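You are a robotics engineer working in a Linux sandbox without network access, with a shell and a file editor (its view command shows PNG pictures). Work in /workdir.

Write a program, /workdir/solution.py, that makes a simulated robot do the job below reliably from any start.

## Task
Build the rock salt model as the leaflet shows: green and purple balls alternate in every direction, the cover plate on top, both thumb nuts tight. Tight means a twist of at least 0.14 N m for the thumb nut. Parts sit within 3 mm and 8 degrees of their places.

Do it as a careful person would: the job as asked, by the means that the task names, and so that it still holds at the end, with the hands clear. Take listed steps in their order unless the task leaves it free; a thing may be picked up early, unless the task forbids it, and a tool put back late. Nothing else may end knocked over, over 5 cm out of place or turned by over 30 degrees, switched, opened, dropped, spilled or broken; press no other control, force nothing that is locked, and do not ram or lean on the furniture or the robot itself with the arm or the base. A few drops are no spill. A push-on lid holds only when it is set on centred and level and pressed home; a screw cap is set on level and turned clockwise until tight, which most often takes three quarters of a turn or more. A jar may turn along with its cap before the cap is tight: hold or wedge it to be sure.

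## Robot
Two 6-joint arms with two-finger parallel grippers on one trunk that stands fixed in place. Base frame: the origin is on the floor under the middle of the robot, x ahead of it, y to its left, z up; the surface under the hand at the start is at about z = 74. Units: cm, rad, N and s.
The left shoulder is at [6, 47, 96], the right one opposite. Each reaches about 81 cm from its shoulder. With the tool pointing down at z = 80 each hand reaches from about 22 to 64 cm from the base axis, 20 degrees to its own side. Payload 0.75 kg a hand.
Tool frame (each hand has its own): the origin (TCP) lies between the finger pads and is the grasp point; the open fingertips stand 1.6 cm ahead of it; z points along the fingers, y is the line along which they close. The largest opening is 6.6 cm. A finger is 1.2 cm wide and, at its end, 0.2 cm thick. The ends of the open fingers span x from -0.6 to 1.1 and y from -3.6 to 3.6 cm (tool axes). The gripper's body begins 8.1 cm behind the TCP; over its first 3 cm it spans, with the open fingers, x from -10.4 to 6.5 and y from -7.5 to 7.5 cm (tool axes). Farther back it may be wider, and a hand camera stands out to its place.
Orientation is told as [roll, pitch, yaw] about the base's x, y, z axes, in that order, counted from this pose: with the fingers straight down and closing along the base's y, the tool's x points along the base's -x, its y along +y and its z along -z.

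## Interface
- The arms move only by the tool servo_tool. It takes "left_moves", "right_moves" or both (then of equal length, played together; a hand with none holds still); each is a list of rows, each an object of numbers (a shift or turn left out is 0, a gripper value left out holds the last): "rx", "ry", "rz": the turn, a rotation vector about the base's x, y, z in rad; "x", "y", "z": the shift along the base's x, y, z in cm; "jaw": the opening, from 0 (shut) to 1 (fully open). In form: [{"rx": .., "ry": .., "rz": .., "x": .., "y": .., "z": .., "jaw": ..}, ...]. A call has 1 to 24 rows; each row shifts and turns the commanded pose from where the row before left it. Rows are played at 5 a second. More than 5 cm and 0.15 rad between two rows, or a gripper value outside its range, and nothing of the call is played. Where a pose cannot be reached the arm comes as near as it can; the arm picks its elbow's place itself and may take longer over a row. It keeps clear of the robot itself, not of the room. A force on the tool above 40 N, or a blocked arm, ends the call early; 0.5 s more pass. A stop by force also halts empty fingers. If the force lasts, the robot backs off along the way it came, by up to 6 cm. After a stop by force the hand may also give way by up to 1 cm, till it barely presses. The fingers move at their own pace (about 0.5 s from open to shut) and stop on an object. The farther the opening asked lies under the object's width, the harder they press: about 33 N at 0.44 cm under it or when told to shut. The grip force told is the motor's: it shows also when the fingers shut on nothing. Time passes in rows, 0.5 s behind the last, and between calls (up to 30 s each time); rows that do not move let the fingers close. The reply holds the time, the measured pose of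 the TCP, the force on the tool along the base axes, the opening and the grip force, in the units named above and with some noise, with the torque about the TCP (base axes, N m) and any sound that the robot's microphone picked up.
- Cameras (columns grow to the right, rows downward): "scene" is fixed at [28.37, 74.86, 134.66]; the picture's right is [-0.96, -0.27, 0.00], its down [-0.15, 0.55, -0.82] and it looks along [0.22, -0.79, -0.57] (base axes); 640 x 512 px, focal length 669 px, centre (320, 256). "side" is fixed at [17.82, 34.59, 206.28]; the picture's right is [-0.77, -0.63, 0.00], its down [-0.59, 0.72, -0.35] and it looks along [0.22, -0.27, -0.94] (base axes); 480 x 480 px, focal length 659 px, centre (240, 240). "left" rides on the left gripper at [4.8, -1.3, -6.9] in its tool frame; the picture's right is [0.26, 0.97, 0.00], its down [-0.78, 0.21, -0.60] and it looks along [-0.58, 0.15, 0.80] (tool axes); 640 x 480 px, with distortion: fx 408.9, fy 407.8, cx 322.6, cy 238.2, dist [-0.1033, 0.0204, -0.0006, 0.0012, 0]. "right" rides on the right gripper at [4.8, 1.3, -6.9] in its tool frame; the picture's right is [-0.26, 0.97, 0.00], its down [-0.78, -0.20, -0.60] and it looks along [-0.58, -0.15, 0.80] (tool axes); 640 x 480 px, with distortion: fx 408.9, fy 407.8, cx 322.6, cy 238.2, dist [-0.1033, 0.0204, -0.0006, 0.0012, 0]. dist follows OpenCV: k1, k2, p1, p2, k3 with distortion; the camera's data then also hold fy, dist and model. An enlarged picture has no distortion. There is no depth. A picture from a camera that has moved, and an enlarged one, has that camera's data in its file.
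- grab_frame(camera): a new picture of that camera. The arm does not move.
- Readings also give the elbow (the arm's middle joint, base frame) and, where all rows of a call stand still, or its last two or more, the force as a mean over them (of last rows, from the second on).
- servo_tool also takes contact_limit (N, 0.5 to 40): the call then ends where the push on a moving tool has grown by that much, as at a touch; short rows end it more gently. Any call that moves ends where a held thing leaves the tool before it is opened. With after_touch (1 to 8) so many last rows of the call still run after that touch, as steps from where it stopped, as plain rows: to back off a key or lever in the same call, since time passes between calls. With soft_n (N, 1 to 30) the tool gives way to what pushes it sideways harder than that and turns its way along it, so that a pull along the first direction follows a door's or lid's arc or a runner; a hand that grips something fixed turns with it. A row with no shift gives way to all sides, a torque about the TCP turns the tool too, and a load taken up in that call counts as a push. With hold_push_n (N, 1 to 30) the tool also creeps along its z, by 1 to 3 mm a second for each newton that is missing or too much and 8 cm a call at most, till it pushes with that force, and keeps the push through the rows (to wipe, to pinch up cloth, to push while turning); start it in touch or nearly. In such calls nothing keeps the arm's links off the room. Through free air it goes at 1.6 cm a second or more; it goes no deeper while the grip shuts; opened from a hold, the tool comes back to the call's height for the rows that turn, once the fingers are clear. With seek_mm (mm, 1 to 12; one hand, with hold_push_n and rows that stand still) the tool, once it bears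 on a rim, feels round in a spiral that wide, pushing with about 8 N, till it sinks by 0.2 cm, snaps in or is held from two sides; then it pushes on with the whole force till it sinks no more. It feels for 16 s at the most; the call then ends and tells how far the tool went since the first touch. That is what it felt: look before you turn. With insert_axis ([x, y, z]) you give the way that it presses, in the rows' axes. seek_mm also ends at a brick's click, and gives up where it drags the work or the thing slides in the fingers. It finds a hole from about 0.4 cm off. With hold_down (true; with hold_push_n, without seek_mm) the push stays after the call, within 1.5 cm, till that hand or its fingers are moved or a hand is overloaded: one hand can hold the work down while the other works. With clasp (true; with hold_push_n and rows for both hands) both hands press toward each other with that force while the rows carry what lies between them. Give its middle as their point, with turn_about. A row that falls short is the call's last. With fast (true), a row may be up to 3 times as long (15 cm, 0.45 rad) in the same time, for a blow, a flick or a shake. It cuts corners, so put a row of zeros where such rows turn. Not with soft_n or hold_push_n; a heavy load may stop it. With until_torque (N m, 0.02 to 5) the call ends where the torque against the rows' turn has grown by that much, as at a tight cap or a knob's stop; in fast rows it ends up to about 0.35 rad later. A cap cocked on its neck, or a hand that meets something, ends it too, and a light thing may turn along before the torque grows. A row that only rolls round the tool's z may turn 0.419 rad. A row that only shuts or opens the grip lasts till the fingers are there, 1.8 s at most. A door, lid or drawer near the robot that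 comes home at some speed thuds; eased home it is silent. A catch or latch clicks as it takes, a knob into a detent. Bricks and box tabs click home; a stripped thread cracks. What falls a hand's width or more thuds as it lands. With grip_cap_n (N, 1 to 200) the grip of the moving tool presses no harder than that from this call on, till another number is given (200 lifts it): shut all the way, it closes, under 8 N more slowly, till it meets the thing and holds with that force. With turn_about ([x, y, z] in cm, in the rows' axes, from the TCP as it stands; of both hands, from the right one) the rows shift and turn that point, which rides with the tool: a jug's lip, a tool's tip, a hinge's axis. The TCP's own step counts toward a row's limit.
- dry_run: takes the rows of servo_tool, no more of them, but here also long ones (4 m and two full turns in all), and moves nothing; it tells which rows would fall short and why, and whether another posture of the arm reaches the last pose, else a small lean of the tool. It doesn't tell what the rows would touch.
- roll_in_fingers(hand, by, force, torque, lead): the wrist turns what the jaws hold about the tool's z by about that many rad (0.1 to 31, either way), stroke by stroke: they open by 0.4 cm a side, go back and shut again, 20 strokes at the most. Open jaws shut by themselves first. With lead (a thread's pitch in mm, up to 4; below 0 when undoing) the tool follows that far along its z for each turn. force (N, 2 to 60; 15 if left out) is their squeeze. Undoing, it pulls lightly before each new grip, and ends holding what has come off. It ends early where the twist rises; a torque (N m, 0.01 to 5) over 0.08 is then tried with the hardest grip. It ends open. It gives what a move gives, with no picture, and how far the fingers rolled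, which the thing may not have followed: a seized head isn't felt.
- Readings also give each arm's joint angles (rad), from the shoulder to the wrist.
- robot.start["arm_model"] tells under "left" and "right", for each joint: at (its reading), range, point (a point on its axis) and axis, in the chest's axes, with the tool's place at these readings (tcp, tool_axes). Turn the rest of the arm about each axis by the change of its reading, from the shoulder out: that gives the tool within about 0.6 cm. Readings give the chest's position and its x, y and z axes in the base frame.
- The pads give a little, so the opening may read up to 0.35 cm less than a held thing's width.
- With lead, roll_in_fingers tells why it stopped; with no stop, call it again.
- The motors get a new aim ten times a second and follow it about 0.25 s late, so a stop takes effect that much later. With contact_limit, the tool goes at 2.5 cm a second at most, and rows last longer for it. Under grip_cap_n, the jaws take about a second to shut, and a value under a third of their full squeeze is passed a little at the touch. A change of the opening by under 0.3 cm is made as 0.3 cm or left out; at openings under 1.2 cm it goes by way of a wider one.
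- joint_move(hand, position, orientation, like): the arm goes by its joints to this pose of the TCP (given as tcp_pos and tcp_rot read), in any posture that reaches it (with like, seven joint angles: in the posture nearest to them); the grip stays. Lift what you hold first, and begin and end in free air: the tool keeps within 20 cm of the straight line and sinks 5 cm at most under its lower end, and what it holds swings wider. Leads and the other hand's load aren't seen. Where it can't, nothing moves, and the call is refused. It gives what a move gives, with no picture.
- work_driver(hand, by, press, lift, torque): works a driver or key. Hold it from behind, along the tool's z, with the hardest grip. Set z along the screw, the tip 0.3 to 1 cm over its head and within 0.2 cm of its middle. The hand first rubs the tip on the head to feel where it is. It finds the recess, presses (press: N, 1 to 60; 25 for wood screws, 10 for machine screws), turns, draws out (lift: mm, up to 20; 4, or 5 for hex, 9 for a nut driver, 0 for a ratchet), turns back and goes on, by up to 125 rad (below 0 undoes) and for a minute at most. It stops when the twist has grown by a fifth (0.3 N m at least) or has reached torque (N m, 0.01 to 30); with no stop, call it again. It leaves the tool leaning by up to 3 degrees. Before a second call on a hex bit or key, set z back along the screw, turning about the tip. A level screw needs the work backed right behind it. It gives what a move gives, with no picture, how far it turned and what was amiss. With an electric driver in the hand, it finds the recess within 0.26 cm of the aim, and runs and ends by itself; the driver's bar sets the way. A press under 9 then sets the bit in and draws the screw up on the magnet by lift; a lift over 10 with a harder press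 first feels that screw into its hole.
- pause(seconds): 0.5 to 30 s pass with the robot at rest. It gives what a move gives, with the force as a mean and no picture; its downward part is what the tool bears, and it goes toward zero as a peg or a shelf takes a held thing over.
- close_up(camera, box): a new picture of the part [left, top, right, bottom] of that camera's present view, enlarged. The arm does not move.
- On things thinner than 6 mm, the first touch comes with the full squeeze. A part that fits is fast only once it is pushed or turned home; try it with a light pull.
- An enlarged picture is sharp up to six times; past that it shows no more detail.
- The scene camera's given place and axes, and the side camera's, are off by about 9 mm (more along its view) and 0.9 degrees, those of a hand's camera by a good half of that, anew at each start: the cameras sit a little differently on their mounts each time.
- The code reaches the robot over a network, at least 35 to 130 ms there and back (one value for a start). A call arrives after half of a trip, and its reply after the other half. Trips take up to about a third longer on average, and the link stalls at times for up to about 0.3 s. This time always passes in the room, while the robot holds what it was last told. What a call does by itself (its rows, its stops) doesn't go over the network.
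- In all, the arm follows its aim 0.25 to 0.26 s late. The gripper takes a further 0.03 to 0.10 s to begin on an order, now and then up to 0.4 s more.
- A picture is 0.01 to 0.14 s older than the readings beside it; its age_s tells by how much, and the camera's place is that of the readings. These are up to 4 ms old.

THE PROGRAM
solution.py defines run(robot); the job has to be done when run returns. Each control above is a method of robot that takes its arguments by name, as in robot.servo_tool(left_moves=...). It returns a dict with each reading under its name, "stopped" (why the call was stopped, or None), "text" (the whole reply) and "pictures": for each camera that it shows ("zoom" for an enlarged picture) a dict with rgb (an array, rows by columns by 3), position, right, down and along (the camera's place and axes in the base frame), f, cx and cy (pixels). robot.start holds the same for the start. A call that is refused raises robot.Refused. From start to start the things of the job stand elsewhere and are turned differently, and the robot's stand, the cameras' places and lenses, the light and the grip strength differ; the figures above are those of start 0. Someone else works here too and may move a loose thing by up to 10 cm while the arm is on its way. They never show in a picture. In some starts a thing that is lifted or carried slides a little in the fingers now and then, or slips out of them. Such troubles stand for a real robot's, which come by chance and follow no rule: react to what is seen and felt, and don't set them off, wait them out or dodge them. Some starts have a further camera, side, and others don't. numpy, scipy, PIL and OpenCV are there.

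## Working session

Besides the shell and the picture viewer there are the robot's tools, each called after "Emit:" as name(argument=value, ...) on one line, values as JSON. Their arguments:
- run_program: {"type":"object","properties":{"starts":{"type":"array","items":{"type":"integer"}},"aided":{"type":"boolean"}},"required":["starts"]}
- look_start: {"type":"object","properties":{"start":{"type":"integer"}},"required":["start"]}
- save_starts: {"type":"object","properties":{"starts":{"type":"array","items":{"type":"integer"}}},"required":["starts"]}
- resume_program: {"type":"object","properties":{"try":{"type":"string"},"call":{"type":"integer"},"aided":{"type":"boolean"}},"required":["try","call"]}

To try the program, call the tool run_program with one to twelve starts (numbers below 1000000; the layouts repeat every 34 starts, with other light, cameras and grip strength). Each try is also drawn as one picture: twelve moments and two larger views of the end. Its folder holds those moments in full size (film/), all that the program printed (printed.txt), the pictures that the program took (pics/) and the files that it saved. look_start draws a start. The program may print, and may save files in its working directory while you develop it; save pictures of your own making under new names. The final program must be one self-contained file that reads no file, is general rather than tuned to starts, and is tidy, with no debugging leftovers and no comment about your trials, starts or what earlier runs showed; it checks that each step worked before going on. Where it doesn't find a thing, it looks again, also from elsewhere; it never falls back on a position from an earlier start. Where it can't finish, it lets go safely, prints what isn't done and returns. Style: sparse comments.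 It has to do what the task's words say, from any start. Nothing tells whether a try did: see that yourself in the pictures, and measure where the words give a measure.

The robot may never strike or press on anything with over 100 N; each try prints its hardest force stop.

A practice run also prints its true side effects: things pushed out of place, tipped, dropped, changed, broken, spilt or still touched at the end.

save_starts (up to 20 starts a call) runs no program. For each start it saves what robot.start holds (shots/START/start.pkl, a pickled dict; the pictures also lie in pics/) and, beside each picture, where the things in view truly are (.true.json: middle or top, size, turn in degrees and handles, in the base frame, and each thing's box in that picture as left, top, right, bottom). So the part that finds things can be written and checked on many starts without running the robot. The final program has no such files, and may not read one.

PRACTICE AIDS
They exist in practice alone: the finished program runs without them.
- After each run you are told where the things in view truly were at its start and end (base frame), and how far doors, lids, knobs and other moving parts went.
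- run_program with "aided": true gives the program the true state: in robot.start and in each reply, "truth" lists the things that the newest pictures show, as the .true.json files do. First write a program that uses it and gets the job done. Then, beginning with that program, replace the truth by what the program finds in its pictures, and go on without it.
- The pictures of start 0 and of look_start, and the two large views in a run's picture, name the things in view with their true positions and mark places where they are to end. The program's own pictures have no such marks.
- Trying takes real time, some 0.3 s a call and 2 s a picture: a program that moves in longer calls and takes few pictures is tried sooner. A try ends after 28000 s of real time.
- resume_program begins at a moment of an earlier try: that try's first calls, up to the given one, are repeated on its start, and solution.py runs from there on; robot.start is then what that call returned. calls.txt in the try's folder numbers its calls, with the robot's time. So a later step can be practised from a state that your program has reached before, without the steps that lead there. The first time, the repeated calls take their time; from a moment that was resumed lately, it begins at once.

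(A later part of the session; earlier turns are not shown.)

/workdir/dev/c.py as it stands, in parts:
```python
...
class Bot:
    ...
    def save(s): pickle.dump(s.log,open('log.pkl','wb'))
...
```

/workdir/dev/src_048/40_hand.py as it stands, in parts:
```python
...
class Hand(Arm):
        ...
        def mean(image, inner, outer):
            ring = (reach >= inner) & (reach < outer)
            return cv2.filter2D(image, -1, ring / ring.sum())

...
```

View /workdir/runs/060_start501/film.png

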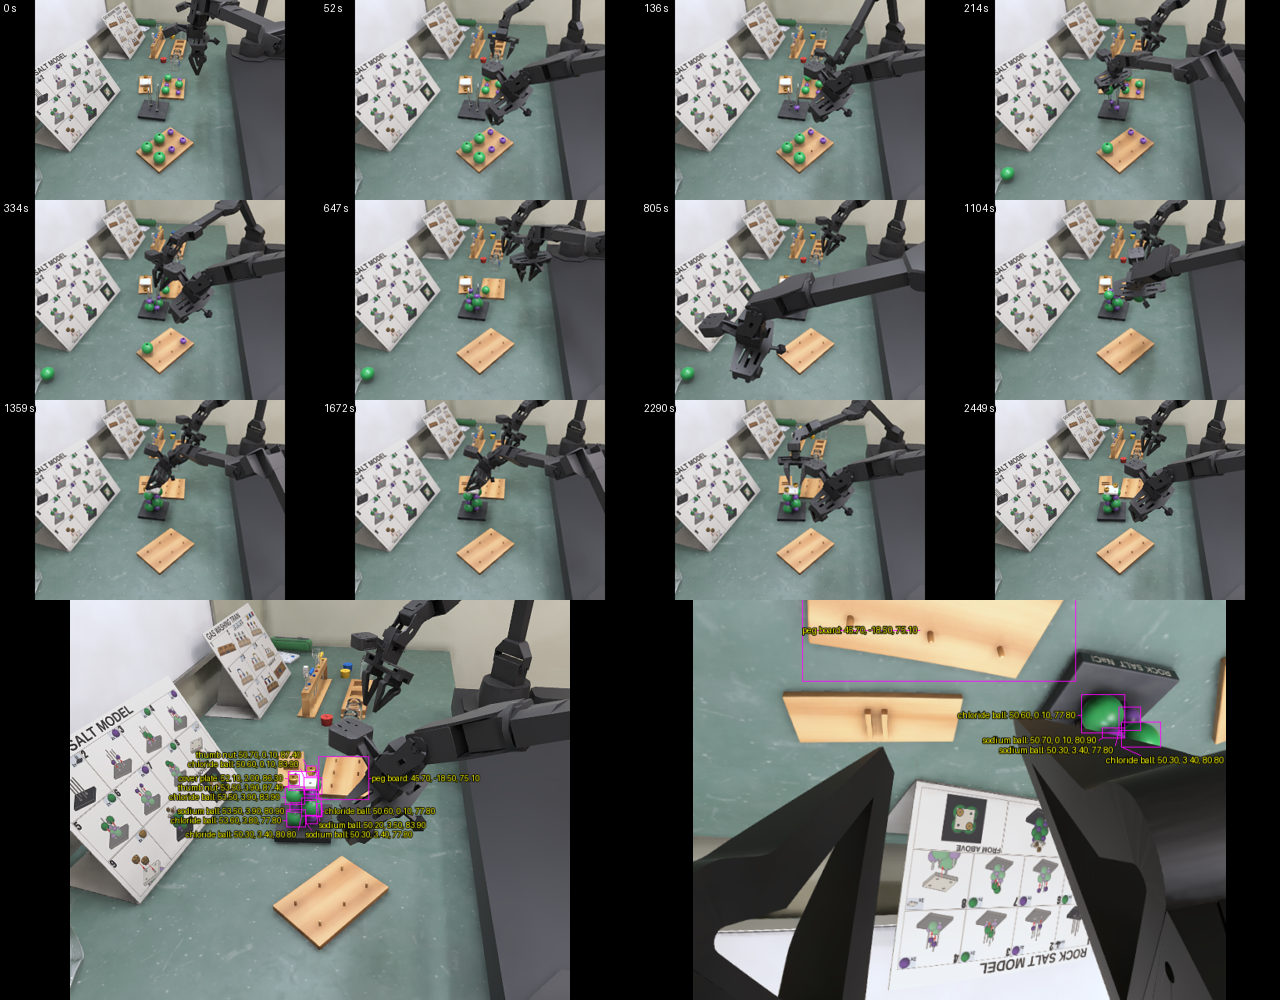

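```bash
cd /workdir && ls runs/060_start501/pics | wc -l && ls runs/060_start501/pics | sed -n 1,12p && awk '$2>130 && $2<216' runs/060_start501/calls.txt | awk '{printf "%s:%s:%s  ", $1,$2,$4} END {print ""}' && ls runs/060_start501/film && for s in 500 501 502 503 504 505 506 507 508 509 510 511; do echo "$s $(ls runs/060_start$s/pics/*.png | wc -l) pics, scene $(ls runs/060_start$s/pics/*scene*.png 2>/dev/null| wc -l)"; done
```

```text
804
000_left.json
000_left.png
000_right.json
000_right.png
000_scene.json
000_scene.png
000_side.json
000_side.png
001_left.json
001_left.png
003_left.json
003_left.png
83:130.5:servo_tool  84:132.3:servo_tool  85:134.2:servo_tool  86:135.8:servo_tool  87:135.9:grab_frame  88:137.0:servo_tool  89:138.6:servo_tool  90:143.2:servo_tool  91:143.4:grab_frame  92:144.4:servo_tool  93:145.5:servo_tool  94:147.3:servo_tool  95:147.4:grab_frame  96:149.5:servo_tool  97:149.6:grab_frame  98:151.1:servo_tool  99:152.9:servo_tool  100:154.6:servo_tool  101:156.6:servo_tool  102:156.7:grab_frame  103:159.1:servo_tool  104:164.3:servo_tool  105:164.5:grab_frame  106:166.0:servo_tool  107:167.9:servo_tool  108:169.7:servo_tool  109:171.6:servo_tool  110:173.2:servo_tool  111:173.3:grab_frame  112:174.9:servo_tool  113:176.5:servo_tool  114:178.8:servo_tool  115:178.9:grab_frame  116:180.2:servo_tool  117:182.8:servo_tool  118:182.9:grab_frame  119:184.6:servo_tool  120:184.7:grab_frame  121:184.9:close_up  122:190.6:servo_tool  123:190.7:grab_frame  124:192.2:servo_tool  125:194.1:servo_tool  126:195.7:servo_tool  127:195.8:grab_frame  128:197.4:servo_tool  129:199.0:servo_tool  130:203.3:servo_tool  131:203.4:grab_frame  132:204.7:servo_tool  133:205.9:servo_tool  134:207.9:servo_tool  135:209.8:servo_tool  136:209.9:grab_frame  137:212.0:servo_tool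  138:212.1:grab_frame  139:214.4:servo_tool  
00_0s.png
01_52s.png
02_136s.png
03_214s.png
04_334s.png
05_647s.png
06_805s.png
07_1104s.png
08_1359s.png
09_1672s.png
10_2290s.png
11_2449s.png
500 223 pics, scene 1
501 402 pics, scene 1
502 216 pics, scene 1
503 224 pics, scene 1
504 220 pics, scene 1
505 215 pics, scene 1
506 217 pics, scene 1
507 223 pics, scene 1
508 214 pics, scene 1
509 221 pics, scene 1
510 218 pics, scene 1
511 218 pics, scene 1
```

```bash
cd /workdir && sed -n 1130,1633p solution.py
```

```text
    def crowding(self, p, R):
        """How far the gripper's body comes into the room kept round the model and before the robot's platform."""
        body = self.BODY @ R.T + p
        to_model = norm((body - self.stand.p)[body[:, 2] < self.table + 16, :2]).min(initial=7)
        return 7 - to_model + self.PLATFORM - body[body[:, 2] < self.table + 10, 0].min(initial=self.PLATFORM)

    def strain(self, p, R):
        """How awkward a pose is: near a straight wrist, near the arm's full stretch, or crowded."""
        q = self.posture(p, R)
        return (100 * max(0, .36 - q[4]) ** 2 + max(0, abs(q[3]) - 1.8) + max(0, self.stretch(p, R) - 56.3) ** 2
                + 3 * self.crowding(p, R))

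    def reluctance(self, place, R):
        """How awkward it is to bring the fingertips to a place.

        The gripper's body keeps off other balls and off the things beside the work. A way that has failed is shunned.
        """
        p = place - R @ self.tip(R)
        body = self.BODY @ R.T + p
        bumps = sum(norm(body - ball.p).min() < ball.radius + 1.5 for ball in self.balls)
        beside = (body[:, 1] * self.sign).max() - max(place[1] * self.sign + 8, self.board[1] * self.sign + 10)
        failures = sum(norm(place - at) < 1.5 and abs(R[:, 1] @ axes[:, 1]) > .92 for at, axes in self.failed_takes)
        return self.strain(p, R) + 2 * (bumps + failures) + 3 * max(beside, 0)

    def plan(self, thing, corner):
        """Tool axes for taking a part, and for fitting it so that it is level."""
        tip = self.stand.world(self.stand.tip(corner)) + UP * 2
        quarters = np.arange(-1, 2) * np.pi / 2
        if isinstance(thing, Plate):
            takes, fits = (wrap(item.pose[3], np.pi / 2) + quarters for item in (thing, self.stand))
        else:
            takes, fits = np.arange(-100, 101, 10) * DEG, [self.bearing(tip)]
        # The plate and the nuts are reached over the emptied peg board, where there is room for the gripper's body.
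        best = 0 if isinstance(thing, Ball) else azimuth_of(thing.p - self.board)
        plans = []
        for azimuth, tilt in itertools.product(takes, np.arange(24, 47, 2) * DEG):
            take = attitude(azimuth, tilt)
            level = rot(-np.r_[thing.pose[4:], 0]) @ take
            lean = np.arccos(-level[2, 2])
            cost = self.reluctance(thing.handle(), take) + .5 * abs(azimuth - best)
            cost += lean + 10 * abs(lean - np.clip(lean, 24 * DEG, 46 * DEG)) + 20 * level[2, 1] ** 2
            for fit in [rot(UP * (turn - azimuth_of(level[:, 2]))) @ level for turn in fits]:
                plans.append((cost + self.strain(tip - fit @ self.TIP, fit), take, fit))
        return min(plans, key=lambda plan: plan[0])[1:]

    def holding(self):
        return .55 * self.load.width < self.gap < self.load.width + .2

    def tip(self, R):
        return self.TIP if R[2, 0] < 0 else self.HEEL

    def pick(self, thing, R):
        """Takes a part and lifts it clear. Returns whether that worked."""
        def goal(height):
            return np.r_[thing.handle()[:2], max(thing.handle()[2], self.table + .3) + height]

        opening, tip, turn = min(thing.width + 1.5, MAX_GAP), self.tip(R), thing.pose[3]
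        lookout = goal(4.5) - 3 * R[:, 2] * [1, 1, 0] - R @ tip
        self.failed_takes.append((thing.handle(), R))
        if max(self.crowding(p, R) for p in (lookout, goal(0) - R @ tip)) > 1.5:
            return False
        if self.travel(lookout, R, opening) or not self.locate(self.look(), thing):
            return False
        if isinstance(thing, Plate):
            R = rot(UP * wrap(thing.pose[3] - turn, np.pi / 2)) @ R
        for _ in range(3):
            self.move(goal(2.5) - R @ tip, R, 1.5)
            self.line_up(tip, goal(2.5), R, .15)
            self.sink(2.5, 1.)
            there = self.locate(self.look(), thing)
            p, axes = self.pose()
            miss = p + axes @ tip - goal(0)
            if there and norm(miss) < .4:
                self.jaws(0, self.CARRY_FORCE)
                self.load, self.origin, self.failed_takes = thing, (p, axes), []
                self.grip = axes.T @ (thing.p - p) * [1, 0, 1], axes.T @ thing.R
                if self.holding():
                    self.move(p + UP * 3, R, 1.2)
                return self.holding()
            self.move(p + UP * 2.5, R, 1.5)
            if not there or miss[2] > .7:
                break
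        return False

    def sight_load(self, view):
        """Measures how the load lies in the fingers. Returns whether it could."""
        load, (p, R) = self.load, self.pose()
        if not self.holding():
            return False
        if isinstance(load, Ball):
            place = self.sight_ball(view, load, 1.5)
            load.pose[:3] = load.p if place is None else place
        else:
            if isinstance(load, Nut):
                view = self.zoom(view, load.middle(), 200)
            # Seen edge-on, the whole top would fit any one straight edge, so such turns are left out.
            turns = [turn for turn in np.arange(-20, 21, 4) * DEG
                     if rot(R[:, 1] * turn) @ load.R[:, 2] @ unit(view.p - load.p) > .1]
            if not self.sight(view, load, .8, [.15, .15, .03, .03], turns, R[:, [2, 0, 1]]):
                return False
        self.grip = R.T @ (load.p - p), R.T @ load.R
        return True

    def entry(self, corner, R):
        """Where the load meets the rod's tip, and the tool axes near `R` that set it level and square."""
        pose = Thing(np.zeros(3))
        pose.put(np.zeros(3), R @ self.grip[1])
        square = wrap(self.stand.pose[3] - pose.pose[3], np.pi / 2) if isinstance(self.load, Plate) else 0
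        return (self.stand.world(self.stand.tip(corner)) + UP * self.load.under,
                rot(UP * square) @ rot(-np.r_[pose.pose[4:], 0]) @ R)

    def insert(self, entry):
        """Lowers the load onto the tip, step by step as it goes in. Returns whether it is on."""
        load = self.load
        room = Nut.FREE if isinstance(load, Nut) else 1.
        for _ in range(3):
            self.sink(load.p[2] - entry[2] + room + .1, .4)
            if not self.sight_load(self.look()):
                return False
            off, depth = (entry - load.p) * [1, 1, 0], entry[2] - load.p[2]
            if depth > .6 * room and norm(off) < .6:
                return True
            if depth < .12 or norm(off) > .6:
                return False
            if norm(off) > .25:
                self.move(self.pose()[0] + off, pace=.5)
        return False

    def thread(self, corner, R):
        """Sets the load on its rod, or the plate on all four, and lets go. Returns whether that worked."""
        load, approach, found, pushes = self.load, True, False, 0
        shift, shifts = np.zeros(3), itertools.cycle([0, -.12, .12, -.22, .22])
        for _ in range(14):
            entry, R = self.entry(corner, R)
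            if approach:
                back = 4 * isinstance(load, Plate) * unit(R[:, 2] * [1, 1, 0])
                self.travel(entry + UP * (3 if back.any() else 1.5) - back - R @ self.grip[0], R)
                view = self.look()
                if not self.sight_load(view):
                    return False
                if isinstance(load, Plate):
                    if self.stand_moved(view):
                        return False
                elif not (self.sight_stand(view) or found):
                    self.find_stand()
                    found = True
                    continue
                entry, R = self.entry(corner, R)
                self.move(entry + UP * 1.5 - R @ self.grip[0], R, 1.5)
            self.move(entry + shift + UP * .55 - R @ self.grip[0], R, 1.)
            self.line_up(self.grip[0], entry + shift + UP * .55, R, .12 if isinstance(load, Ball) else .08)
            view = self.look()
            if not self.sight_load(view):
                return False
            approach = not (isinstance(load, Plate) or self.sight_stand(view) or found)
            entry = self.entry(corner, R)[0]
            if approach or norm((load.p - entry - shift)[:2]) > (.2 if isinstance(load, Ball) else .13):
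                continue
            if self.insert(entry):
                if not isinstance(load, Nut):
                    self.sink(load.p[2] - self.stand.p[2] - (10.3 if isinstance(load, Ball) else Stand.PLATE_TOP))
                self.release()
                return True
            shift, pushes = next(shifts) * unit(R[:, 2] * [1, 1, 0]), pushes + 1
            self.move(self.pose()[0] + UP * 2.5, R, 1.)
            if not self.holding() or pushes == (2 if isinstance(load, Ball) else 6):
                break
        return False

    def release(self):
        self.jaws(self.load.width + (.8 if isinstance(self.load, Ball) else 1.5))
        self.load = None
        p, R = self.pose()
        self.move(p + UP * 4 - R[:, 2], R, 2.)

    def set_down(self, p, R):
        self.travel(p + UP * 2.5, R)
        if self.holding():
            self.line_up(np.zeros(3), p + UP * 2.5, R, .12)
            self.sink(2.4)
            self.release()

    def put_back(self):
        if self.load and self.holding():
            self.set_down(*self.origin)
        if self.load:
            self.jaws(self.load.width + 1.5)
        self.load = None

    def roll_over(self, thing):
        """Brings a ball or a nut that has tumbled nearer to upright, on the free table by the robot.

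        Between taking it and setting it down the hand changes its lean, and the part rolls with it.
        """
        inward, outward = -self.sign * DEG, self.bearing(self.stand.p)
        spot = np.r_[(self.shoulder + 45 * heading(outward + 13 * inward))[:2], self.table + thing.width / 2 + .1]
        easiest = heading(outward + 83 * inward)

        def options(place, tilts):
            turns = [attitude(self.bearing(place) + swing * inward, tilt * DEG)
                     for swing, tilt in itertools.product(range(-100, 101, 10), tilts)]
            return [(self.reluctance(place, R), R) for R in turns]

        def cost(take, put):
            axis = take[1].T @ thing.R[:, 2]
            askew, after = np.arcsin(min(abs(axis[1]), norm(axis[::2]))), put[1] @ axis
            if isinstance(thing, Ball):
                return take[0] + put[0] + 3 * norm(np.cross(after, UP))
            left_to_do = 2 * (1 - after[2]) if after[2] > .85 else 3 - 2 * abs(after @ easiest) + max(-after[2], 0)
            return take[0] + put[0] + 8 * askew ** 2 + left_to_do

        takes = options(thing.handle(), (-25, 25, 45) if norm(thing.p - spot) < 6 else (25, 35, 45))
        puts = options(spot, (-25, -10, 5, 25, 45))
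        (_, take), (_, put) = min(itertools.product(takes, puts), key=lambda pair: cost(*pair))
        if self.pick(thing, take):
            self.origin = spot - put @ (self.grip[0] - self.grip[1][:, 2] * thing.MIDDLE), put
        self.put_back()

    def confirm(self, corner):
        """Whether the last ball on this rod shows at its seat."""
        stack = self.progress.stacks[corner]
        seat = self.stand.rod(corner, Stand.FIRST_LEVEL + (len(stack) - 1) * Stand.LEVEL)
        for swing in (0, 30, -30):
            view = self.observe(self.stand.p + UP * 5, 24, 22, swing)
            if not self.sight_stand(view):
                self.find_stand()
                continue
            eye, radius = (view.p - self.stand.p) @ self.stand.R, Ball.RADIUS[stack[-1]]
            toward = unit(eye - seat)
            points = seat + radius * np.concatenate([np.cos(a) * toward + np.sin(a) * around(toward, 16)
                                                     for a in (.3, .6, .9)])
            points = points[visible(eye, points, [ball for ball in self.stand.balls() if norm(ball[0] - seat) > .1])]
            local = view.local(self.stand.world(points))
            pixels = view.pixels(local[self.unhidden(view, local)])
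            mask = colour_mask(view, stack[-1]).astype(np.float32)
            if len(pixels) > 10 and view.sample(pixels, mask).mean() > .6:
                return True
        return False

    def add(self, thing, corner):
        take, fit = self.plan(thing, corner)
        if isinstance(thing, Plate):
            # The plate will hide the stand, so the stand is sighted first, from the same posture.
            for _ in range(2):
                self.travel(self.stand.world(self.stand.tip(corner)) + UP * 1.8 - fit @ self.TIP, fit)
                if self.sight_stand(self.look()):
                    break
                self.find_stand()
        done = self.pick(thing, take) and self.thread(corner, fit)
        self.put_back()
        return done

    def add_ball(self, colour, corner):
        """Returns whether this hand found a ball and set it on the rod."""
        for _ in range(10):
            ball = self.find_ball(colour)
            if not ball:
                break
            if not ball.upright():
                self.roll_over(ball)
            elif self.add(ball, corner):
                self.progress.stacks[corner].append(colour)
                if self.confirm(corner):
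                    self.park()
                    return True
                self.progress.stacks[corner].pop()
            self.disturbed = True
        self.park()
        return False

    def add_plate(self):
        for _ in range(4):
            plate = self.find_plate()
            if plate and self.add(plate, (0, 0)):
                self.progress.covered = True
                if any(self.sight_stand(self.observe(self.stand.p + UP * Stand.PLATE_TOP, 35, 13, swing))
                       for swing in (0, 25)):
                    return
                self.progress.covered = False
        raise Failed("the cover plate isn't on the stand")

    def add_nut(self, corner):
        """Returns whether this hand found a nut and set it on the rod."""
        for attempt in range(10):
            nut = self.find_nut(np.roll([0, 35, -25], -attempt))
            if not nut:
                break
            if not nut.upright():
                self.roll_over(nut)
            elif self.add(nut, corner):
                self.progress.nuts[corner] = Stand.THREAD_TIP - Stand.PLATE_TOP + Nut.under - Nut.FREE
                return True
        self.park()
        return False

    def nut(self, corner):
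        return Nut(self.stand.world(self.stand.rod(corner, Stand.PLATE_TOP + self.progress.nuts[corner])))

    def sweep(self, corner):
        """The azimuths from which this hand can hold a nut, clear of the other one."""
        grip = self.nut(corner).p - UP * Nut.TURN_DEPTH
        others = [unit(self.nut(other).p - grip) for other in self.progress.nuts if other != corner]
        return [a for a in self.bearing(grip) + np.arange(-45, 46, 3) * DEG
                if self.stretch(grip - attitude(a, self.TURN_TILT) @ self.TIP, attitude(a, self.TURN_TILT)) < 57.3
                and all(heading(a) @ other > -.5 for other in others)]

    def arc(self, grips, azimuths, rows):
        """Joint readings that swing the leaning hand round its fingertips, from one place and azimuth to another."""
        turns = [(t, attitude(azimuths[0] + t * (azimuths[1] - azimuths[0]), self.TURN_TILT)) for t in eased(rows)]
        return [self.posture(grips[0] + t * (grips[1] - grips[0]) - R @ self.TIP, R) for t, R in turns]

    def fingertips(self):
        p, R = self.pose()
        return p + R @ self.TIP

    def twist(self):
        return self.torque[2] - np.cross(self.fingertips() - self.pose()[0], self.force)[2] / 100

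    def sight_nut(self, view, corner):
        """Measures a nut's height over the plate. Returns where to hold it, or None if it isn't where it was."""
        if self.sight_stand(view):
            nut = self.nut(corner)
            if self.sight(view, nut, .4, [.06, .1, 1e-4, 1e-4], axes=np.eye(3)[:, [2, 0, 1]]):
                self.progress.nuts[corner] = nut.p[2] - self.stand.p[2] - Stand.PLATE_TOP
                return nut.p - UP * Nut.TURN_DEPTH

    def straddle(self, corner):
        """Sets the open fingers round a nut, at the start of the sweep. Returns whether the nut is there."""
        for swing in (20, 0, -20):
            grip = self.sight_nut(self.observe(self.nut(corner).p - UP, 42, 12, swing, height=16.5), corner)
            if grip is not None:
                R = attitude(max(self.sweep(corner)), self.TURN_TILT)
                self.travel(grip + UP * 3 - R @ self.TIP, R, Nut.width + 2, 16.5)
                self.move(grip + UP * 2 - R @ self.TIP, R, 1.)
                self.line_up(self.TIP, grip + UP * 2, R, .15)
                self.sink(1.7)
                return True
            self.find_stand()
        return False

    def strokes(self, corner):
        """Turns a nut clockwise by swinging the leaning hand round its axis. Yields the twist of each stroke.

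        The swing is rehearsed with open fingers till it runs true, lest it lift the nut or drag the stand.
        Ends when the hand has to be set on anew.
        """
        sweep = self.sweep(corner)
        knots = np.linspace(max(sweep), min(sweep), 5)
        wind_up, at = knots[0] + 7 * DEG, knots[0]
        self.learn(1)
        grips = np.tile(self.fingertips(), (5, 1))
        last, lean, true, misses = grips[0].copy(), None, False, 0
        while misses < 8:
            back = self.arc([last, grips[0]], [at, wind_up], 16) + self.arc(grips[[0, 0]], [wind_up, knots[0]], 5)
            places = [None if self.follow(back, learn=0) else self.sight_nut(self.look(), corner)]
            if places[0] is None:
                return
            tips, twists = [self.fingertips()], []
            miss = tips[0] - places[0]
            live = true and norm(miss) < .3
            if live:
                self.jaws(0, self.FULL_FORCE if self.seated(corner) else self.SPIN_FORCE)
                if abs(self.gap + .1 - Nut.width) > .25:
                    return
            course = grips - np.outer(np.arange(5), UP) * .04 * live
            for i in range(4):
                if self.follow(self.arc(course[i:i + 2], knots[i:i + 2], 6), learn=0):
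                    return
                tips.append(self.fingertips())
                twists.append(self.twist())
                if lean is None:
                    places.append(self.sight_nut(self.look(), corner))
            last, at = course[-1], knots[-1]
            if lean is None:
                if any(place is None for place in places):
                    return
                lean = np.array(places) - places[0]
            errors = np.array(tips) - tips[0] - lean
            if live:
                self.jaws(Nut.width + 2)
                misses = 0
                yield np.array(twists)
            else:
                true, misses = norm(errors).max() < .25, misses + 1
                grips -= (.4 if true else .8) * errors
            grips -= (.35 if true else .8) * miss

    def seated(self, corner):
        return self.progress.nuts[corner] < Nut.under + .1

    def nip_up(self, corner):
        """Gives a seated nut a last short turn, eased by the fingertips holding the plate down beside it.

        That leaves it tighter than the pads' friction alone can. Returns whether it was done.
        """
        middle = min(self.sweep(corner)[4:-4], key=lambda a: abs(wrap(a - self.stand.pose[3] + np.pi / 4, np.pi / 2)))
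        wind_up, start, end = middle + np.array([19, 12, -12]) * DEG
        self.learn(1)
        last, grip, at = self.fingertips(), self.fingertips(), azimuth_of(self.pose()[1][:, 2])
        for _ in range(5):
            self.follow(self.arc([last, grip], [at, wind_up], 14) + self.arc([grip] * 2, [wind_up, start], 5), learn=0)
            place = self.sight_nut(self.look(), corner)
            if place is None:
                return False
            miss = self.fingertips() - place
            if norm(miss) < .2:
                break
            last, grip, at = grip, grip - .7 * miss, start
        else:
            return False
        self.jaws(Nut.width + .4)
        self.follow(self.arc([grip, grip - UP], [start] * 2, 6), learn=0)
        done = abs(self.fingertips()[2] - self.stand.p[2] - Stand.PLATE_TOP) < .25
        if done:
            self.jaws(0, self.FULL_FORCE)
            done = not self.follow(self.arc([grip - UP] * 2, [start, end], 8), learn=0)
            self.jaws(Nut.width + .5)
        self.move(self.pose()[0] + UP * 1.5, pace=.5)
        return done

    def tighten(self, corner):
        """Runs a nut down with a light grip and tightens it with the full one. Returns False if it comes off.

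        The fingers slip before the thread can strip. The twist is told against that of the free-running strokes.
        """
        free, tight, count = [], 0, 0
        for _ in range(5):
            if not self.straddle(corner):
                return False
            for twists in self.strokes(corner) if tight < 3 else ():
                count += 1
                if self.seated(corner) and len(free) > 2:
                    tight += np.mean(twists - np.median(free, 0)) > self.TIGHT
                else:
                    free.append(twists)
                if tight == 3 or count > 45:
                    break
            done = tight == 3 and any([self.nip_up(corner), self.nip_up(corner)])
            self.jaws(Nut.width + 2)
            self.move(self.pose()[0] + UP * 4, pace=2.)
            if done:
                return True
            if count > 45 and tight < 3:
                break
        raise Failed("a thumb nut isn't tight")


def prepare(hands):
    for hand in hands:
        hand.stand = hands[0].stand
        if not any(hand.survey() for _ in range(3)):
            raise Failed(f"the {hand.side} hand can't make sense of its pictures")
        hand.park()


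def fasten(hands, corner):
    left, right = hands
    progress = right.progress
    for _ in range(3):
        fetcher = next((hand for hand in (right, left, right) if hand.add_nut(corner)), None)
        if not fetcher:
            raise Failed("no thumb nut can be found within reach and set on its rod")
        turner = max(hands, key=lambda hand: len(hand.sweep(corner)) + 2 * (hand is right))
        if turner is not fetcher:
            fetcher.park()
        tight = turner.tighten(corner)
        turner.park()
        if tight:
            progress.tight.append(corner)
            return
        del progress.nuts[corner]
    raise Failed("a thumb nut doesn't stay on its rod")


def build(hands, progress):
    left, right = hands
    for step, (corners, colour) in enumerate(Stand.STEPS):
        for hand, corner in zip(hands, sorted(corners, key=lambda c: -left.stand.world(left.stand.rod(c))[1])):
            if len(progress.stacks[corner]) <= step // 2:
                other = right if hand is left else left
                if not (hand.add_ball(colour, corner) or other.add_ball(colour, corner)):
                    raise Failed(f"no {colour} ball can be found within reach and set on its rod")
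    if not progress.covered:
        right.add_plate()
    for corner in sorted(Stand.THREADED, key=lambda c: -norm(right.stand.world(right.stand.rod(c)) - right.shoulder)):
        if corner not in progress.tight:
            fasten(hands, corner)


def run(robot):
    progress = Progress()
    hands = [Worker(robot, side, progress) for side in ("left", "right")]
    try:
        prepare(hands)
        build(hands, progress)
        print("The rock salt model is built.")
    except (Failed, robot.Refused, ValueError, cv2.error) as trouble:
        print(f"Not done: {progress.missing()}. Reason: {trouble}.")
        for hand in hands:
            with contextlib.suppress(Failed, robot.Refused):
                hand.put_back()
                hand.jaws(hand.gap + 1)
                hand.park()
```

```bash
cd /workdir && mkdir -p /tmp/chk && python - <<'E'
from PIL import Image, ImageDraw
import glob,os
fs=[f for f in sorted(glob.glob('runs/060_start501/pics/*.png')) if 91<=int(os.path.basename(f).split('_')[0])<=136]
print([os.path.basename(f) for f in fs])
W,H=400,300
im=Image.new('RGB',(4*W,((len(fs)+3)//4)*H))
for i,f in enumerate(fs):
    t=Image.open(f).convert('RGB').resize((W,H)); ImageDraw.Draw(t).text((4,4),os.path.basename(f),fill=(255,255,0))
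    im.paste(t,((i%4)*W,(i//4)*H))
im.save('/tmp/chk/501_drop.png')
# film sheets of the other eleven tries
S=[500,502,503,504,505,506,507,508,509,510,511]
for k,grp in enumerate((S[:6],S[6:])):
    w,h=160,200
    im=Image.new('RGB',(12*w,len(grp)*h))
    for r,s in enumerate(grp):
        for c,f in enumerate(sorted(glob.glob(f'runs/060_start{s}/film/*.png'))):
            t=Image.open(f).convert('RGB')
            t=t.crop((int(t.width*.18),0,int(t.width*.82),t.height)).resize((w,h)); ImageDraw.Draw(t).text((2,2),f"{s} "+os.path.basename(f)[3:-4],fill=(255,0,0))
            im.paste(t,(c*w,r*h))
    im.save(f'/tmp/chk/films{k}.png')
E
```

```text
['091_left.png', '097_left.png', '101_right.png', '107_right.png', '112_right.png', '116_right.png', '118_right.png', '124_right.png', '128_left.png', '135_left.png']
```

View /tmp/chk/501_drop.png

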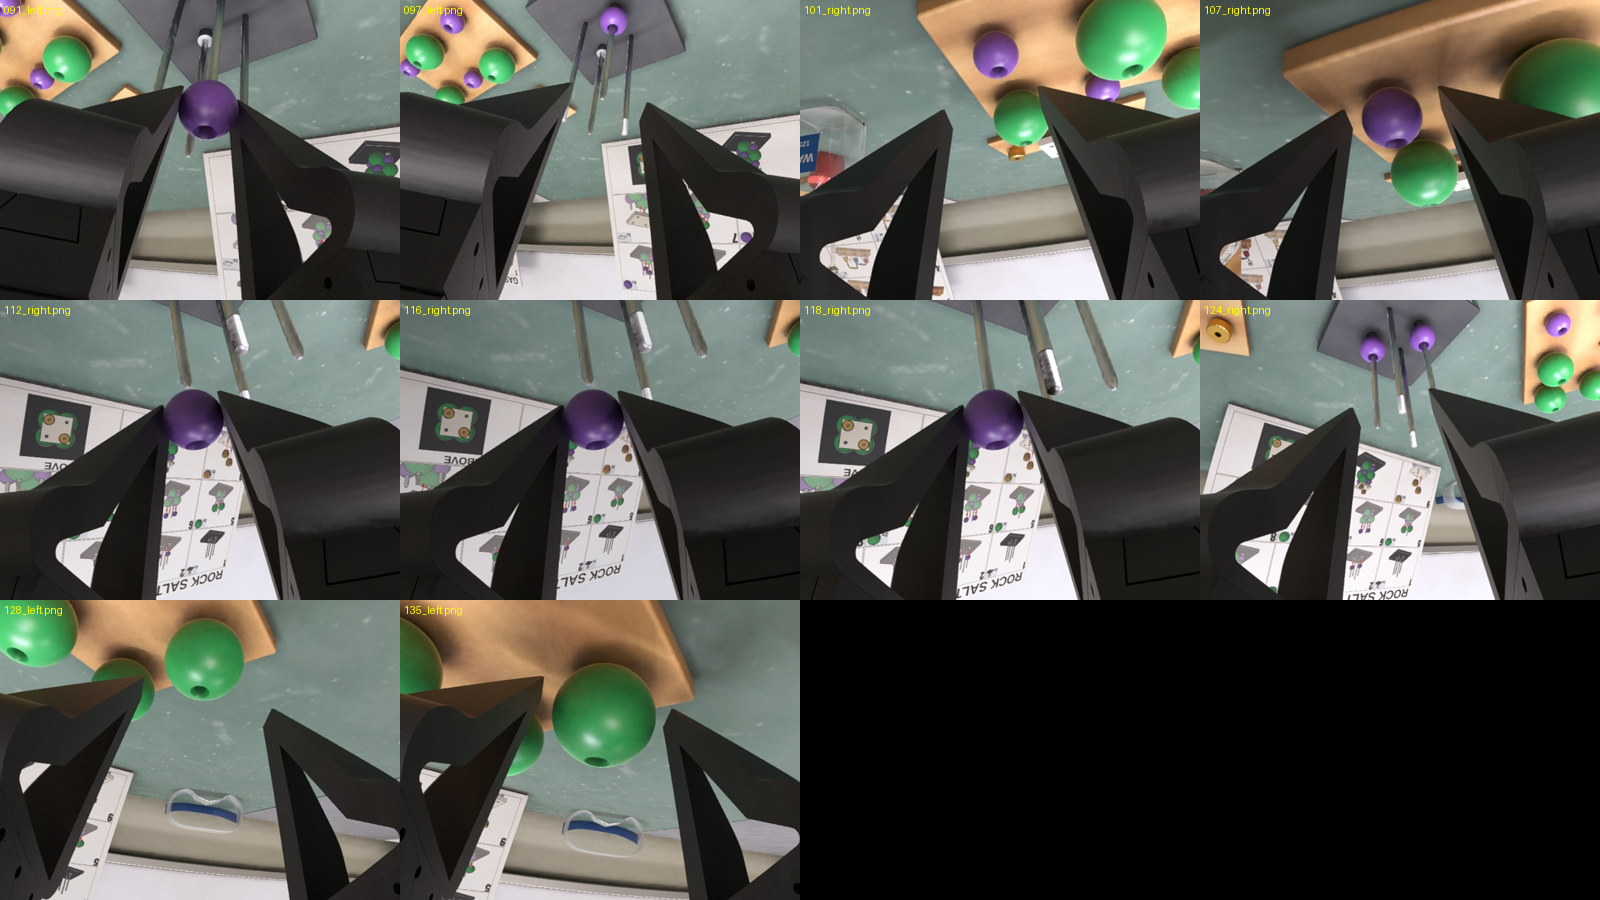

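```bash
cd /workdir && python - <<'E'
from PIL import Image, ImageDraw
import glob,os
fs=[f for f in sorted(glob.glob('runs/060_start501/pics/*.png'),key=lambda f:int(os.path.basename(f).split('_')[0])) if 135<=int(os.path.basename(f).split('_')[0])<=175][:12]
print([os.path.basename(f) for f in fs])
W,H=400,300
im=Image.new('RGB',(4*W,((len(fs)+3)//4)*H))
for i,f in enumerate(fs):
    t=Image.open(f).convert('RGB').resize((W,H)); ImageDraw.Draw(t).text((4,4),os.path.basename(f),fill=(255,255,0))
    im.paste(t,((i%4)*W,(i//4)*H))
im.save('/tmp/chk/501_drop2.png')
E
```

```text
['135_left.png', '140_left.png', '143_left.png', '145_left.png', '146_zoom.png', '149_left.png', '153_left.png', '158_left.png', '163_left.png', '165_left.png', '171_left.png', '175_right.png']
```

View /tmp/chk/501_drop2.png

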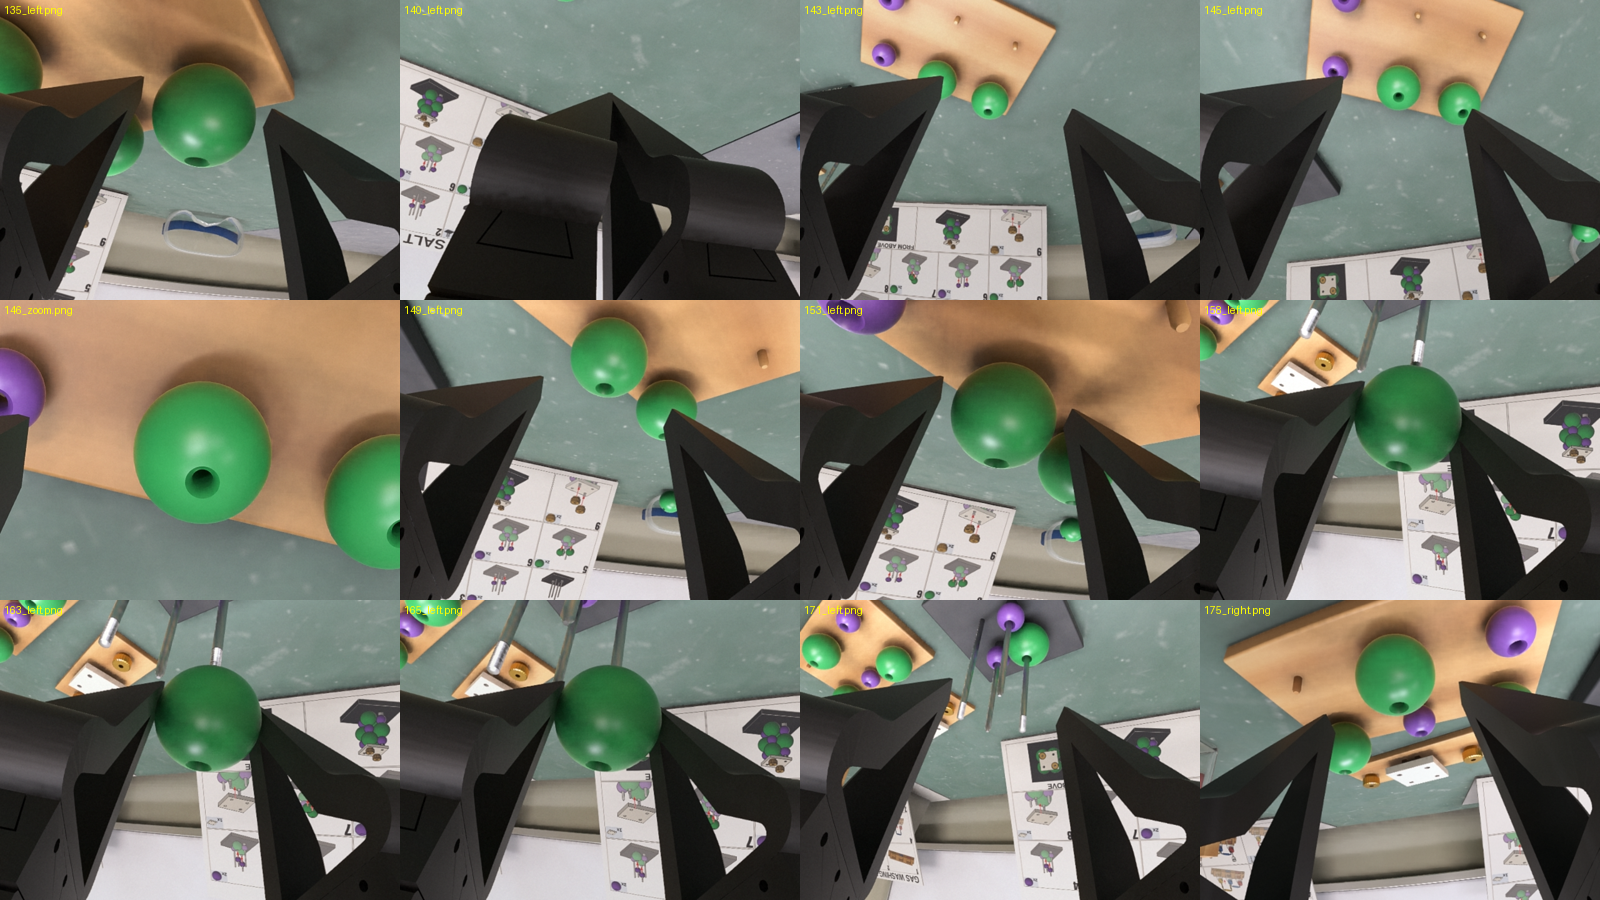

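View /tmp/chk/films0.png

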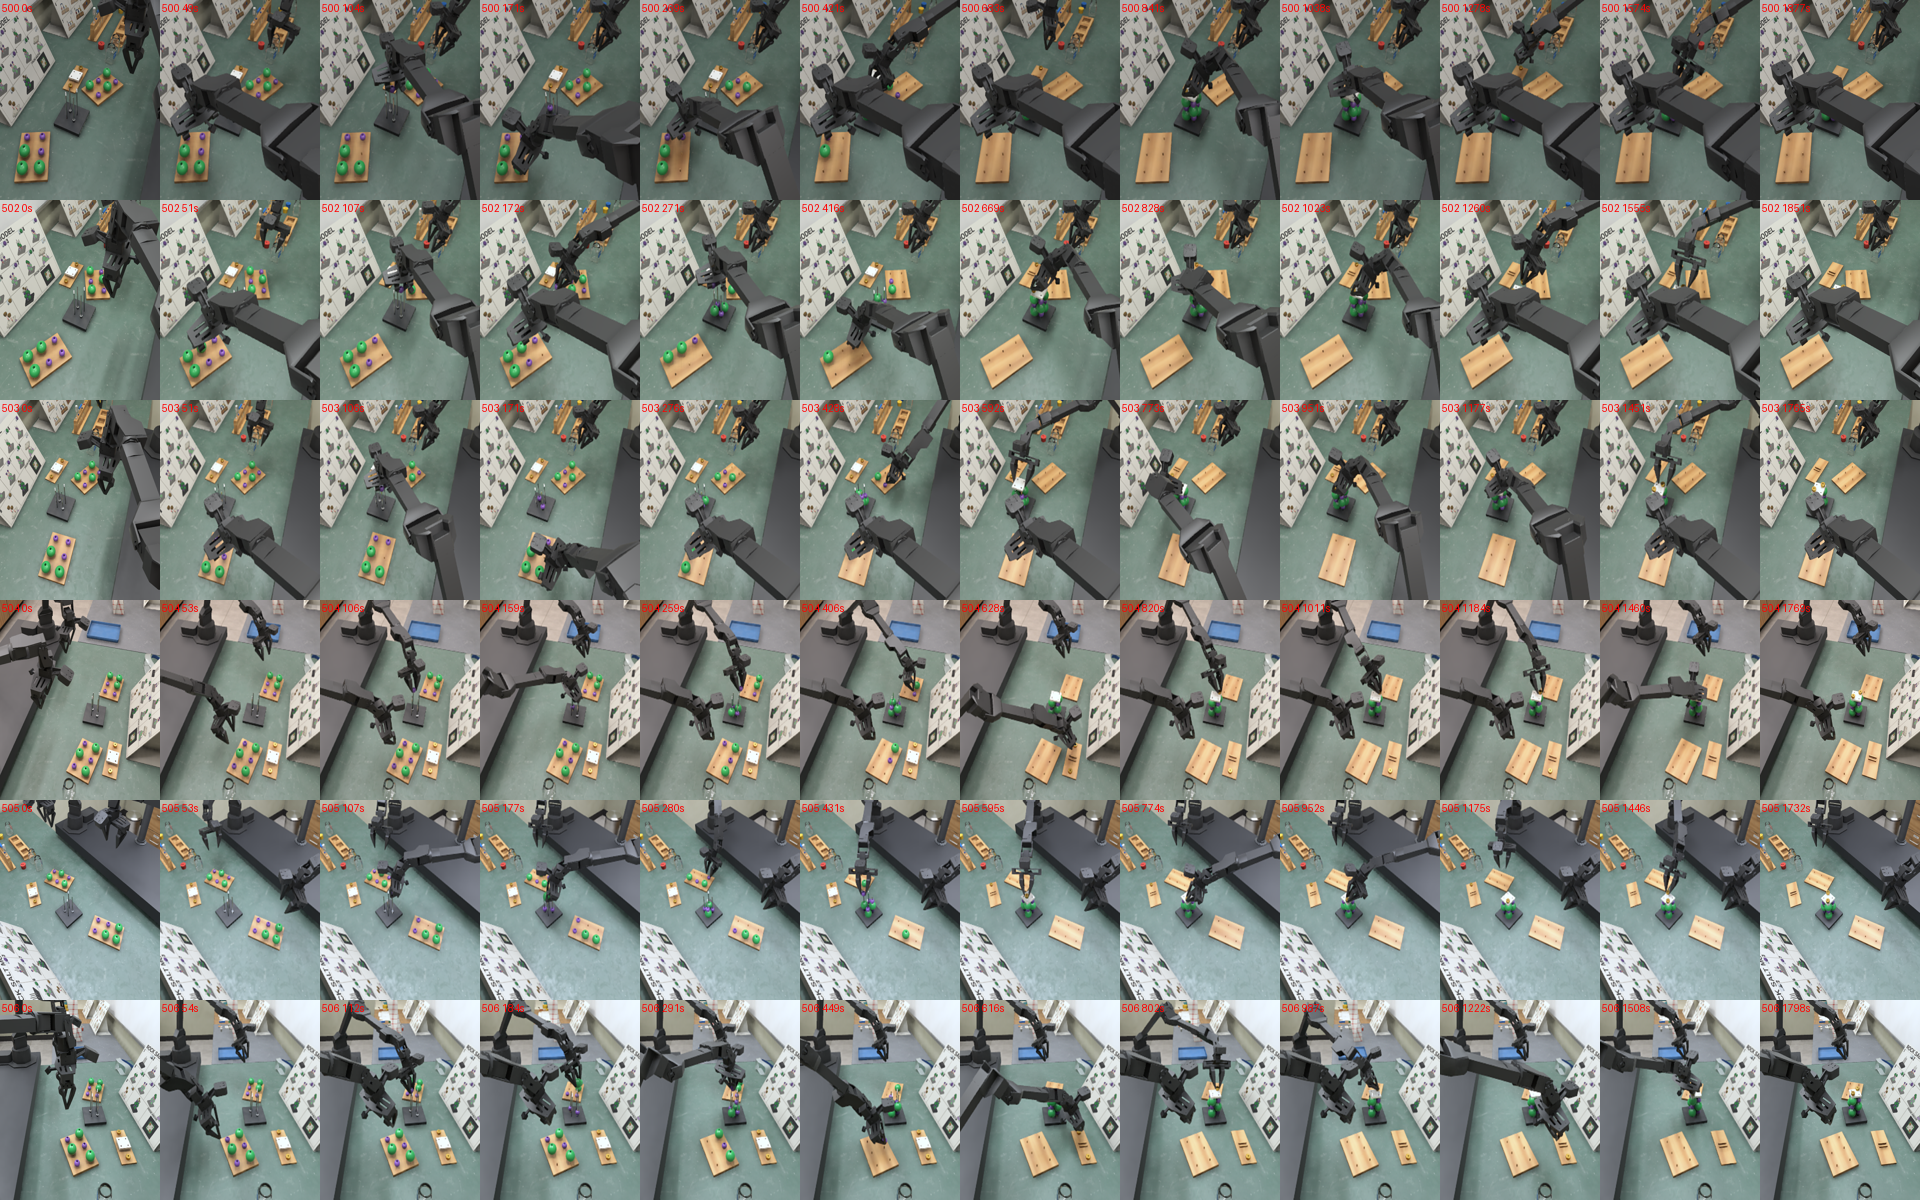

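View /tmp/chk/films1.png

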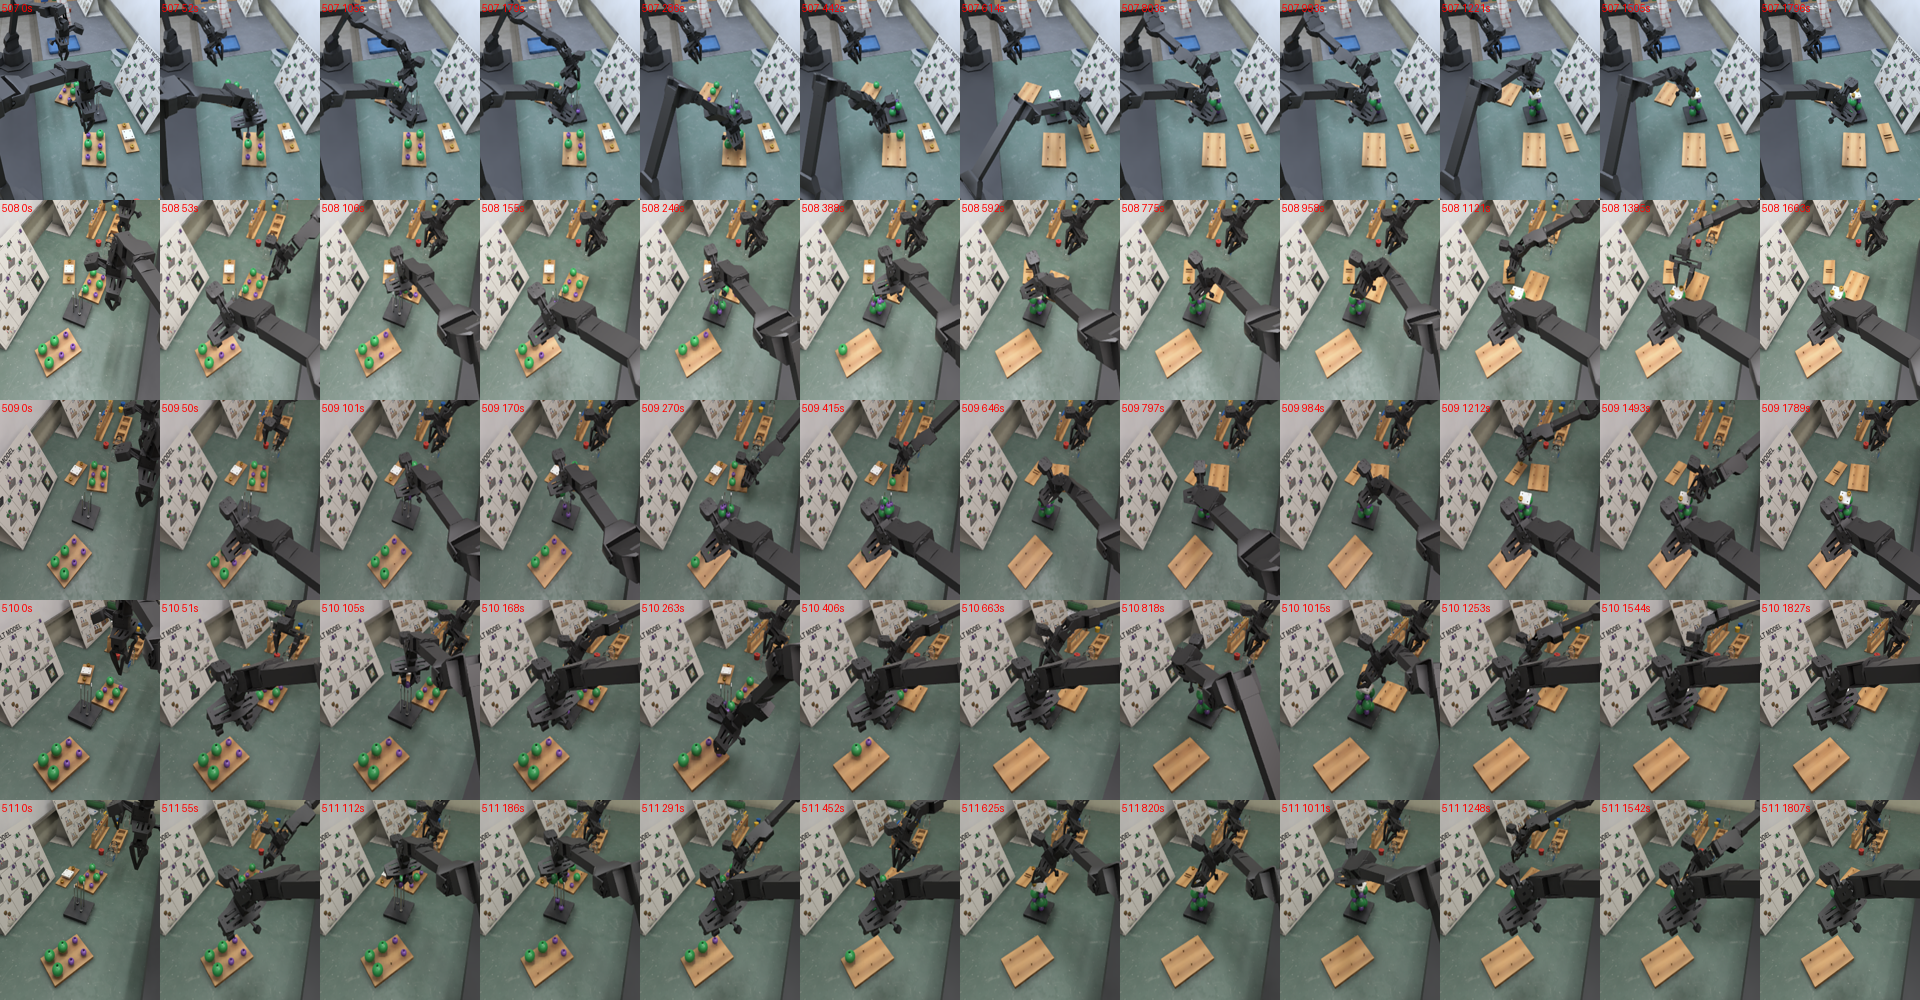

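```bash
cd /workdir && cat > dev/empty.py <<'E'
"""Lists hand pictures in which the fingers are shut on nothing (dark straight under the fingertips' meeting point)."""
import sys,glob,os,numpy as np
from PIL import Image
for d in sys.argv[1:]:
    hits=[]
    for f in sorted(glob.glob(d+'/pics/*_left.png')+glob.glob(d+'/pics/*_right.png'),key=lambda f:int(os.path.basename(f).split('_')[0])):
        a=np.asarray(Image.open(f).convert('RGB'),float)
        band=a[215:260,255:385]
        sat=band.max(-1)-band.min(-1)
        if ((band.max(-1)<75)&(sat<22)).mean()>.93: hits.append(os.path.basename(f)[:-4])
    print(os.path.basename(d),hits)
E
python dev/empty.py runs/060_*
```

```text
060_start500 []
060_start501 ['140_left']
060_start502 []
060_start503 ['455_right']
060_start504 []
060_start505 []
060_start506 []
060_start507 []
060_start508 []
060_start509 []
060_start510 []
060_start511 []
```

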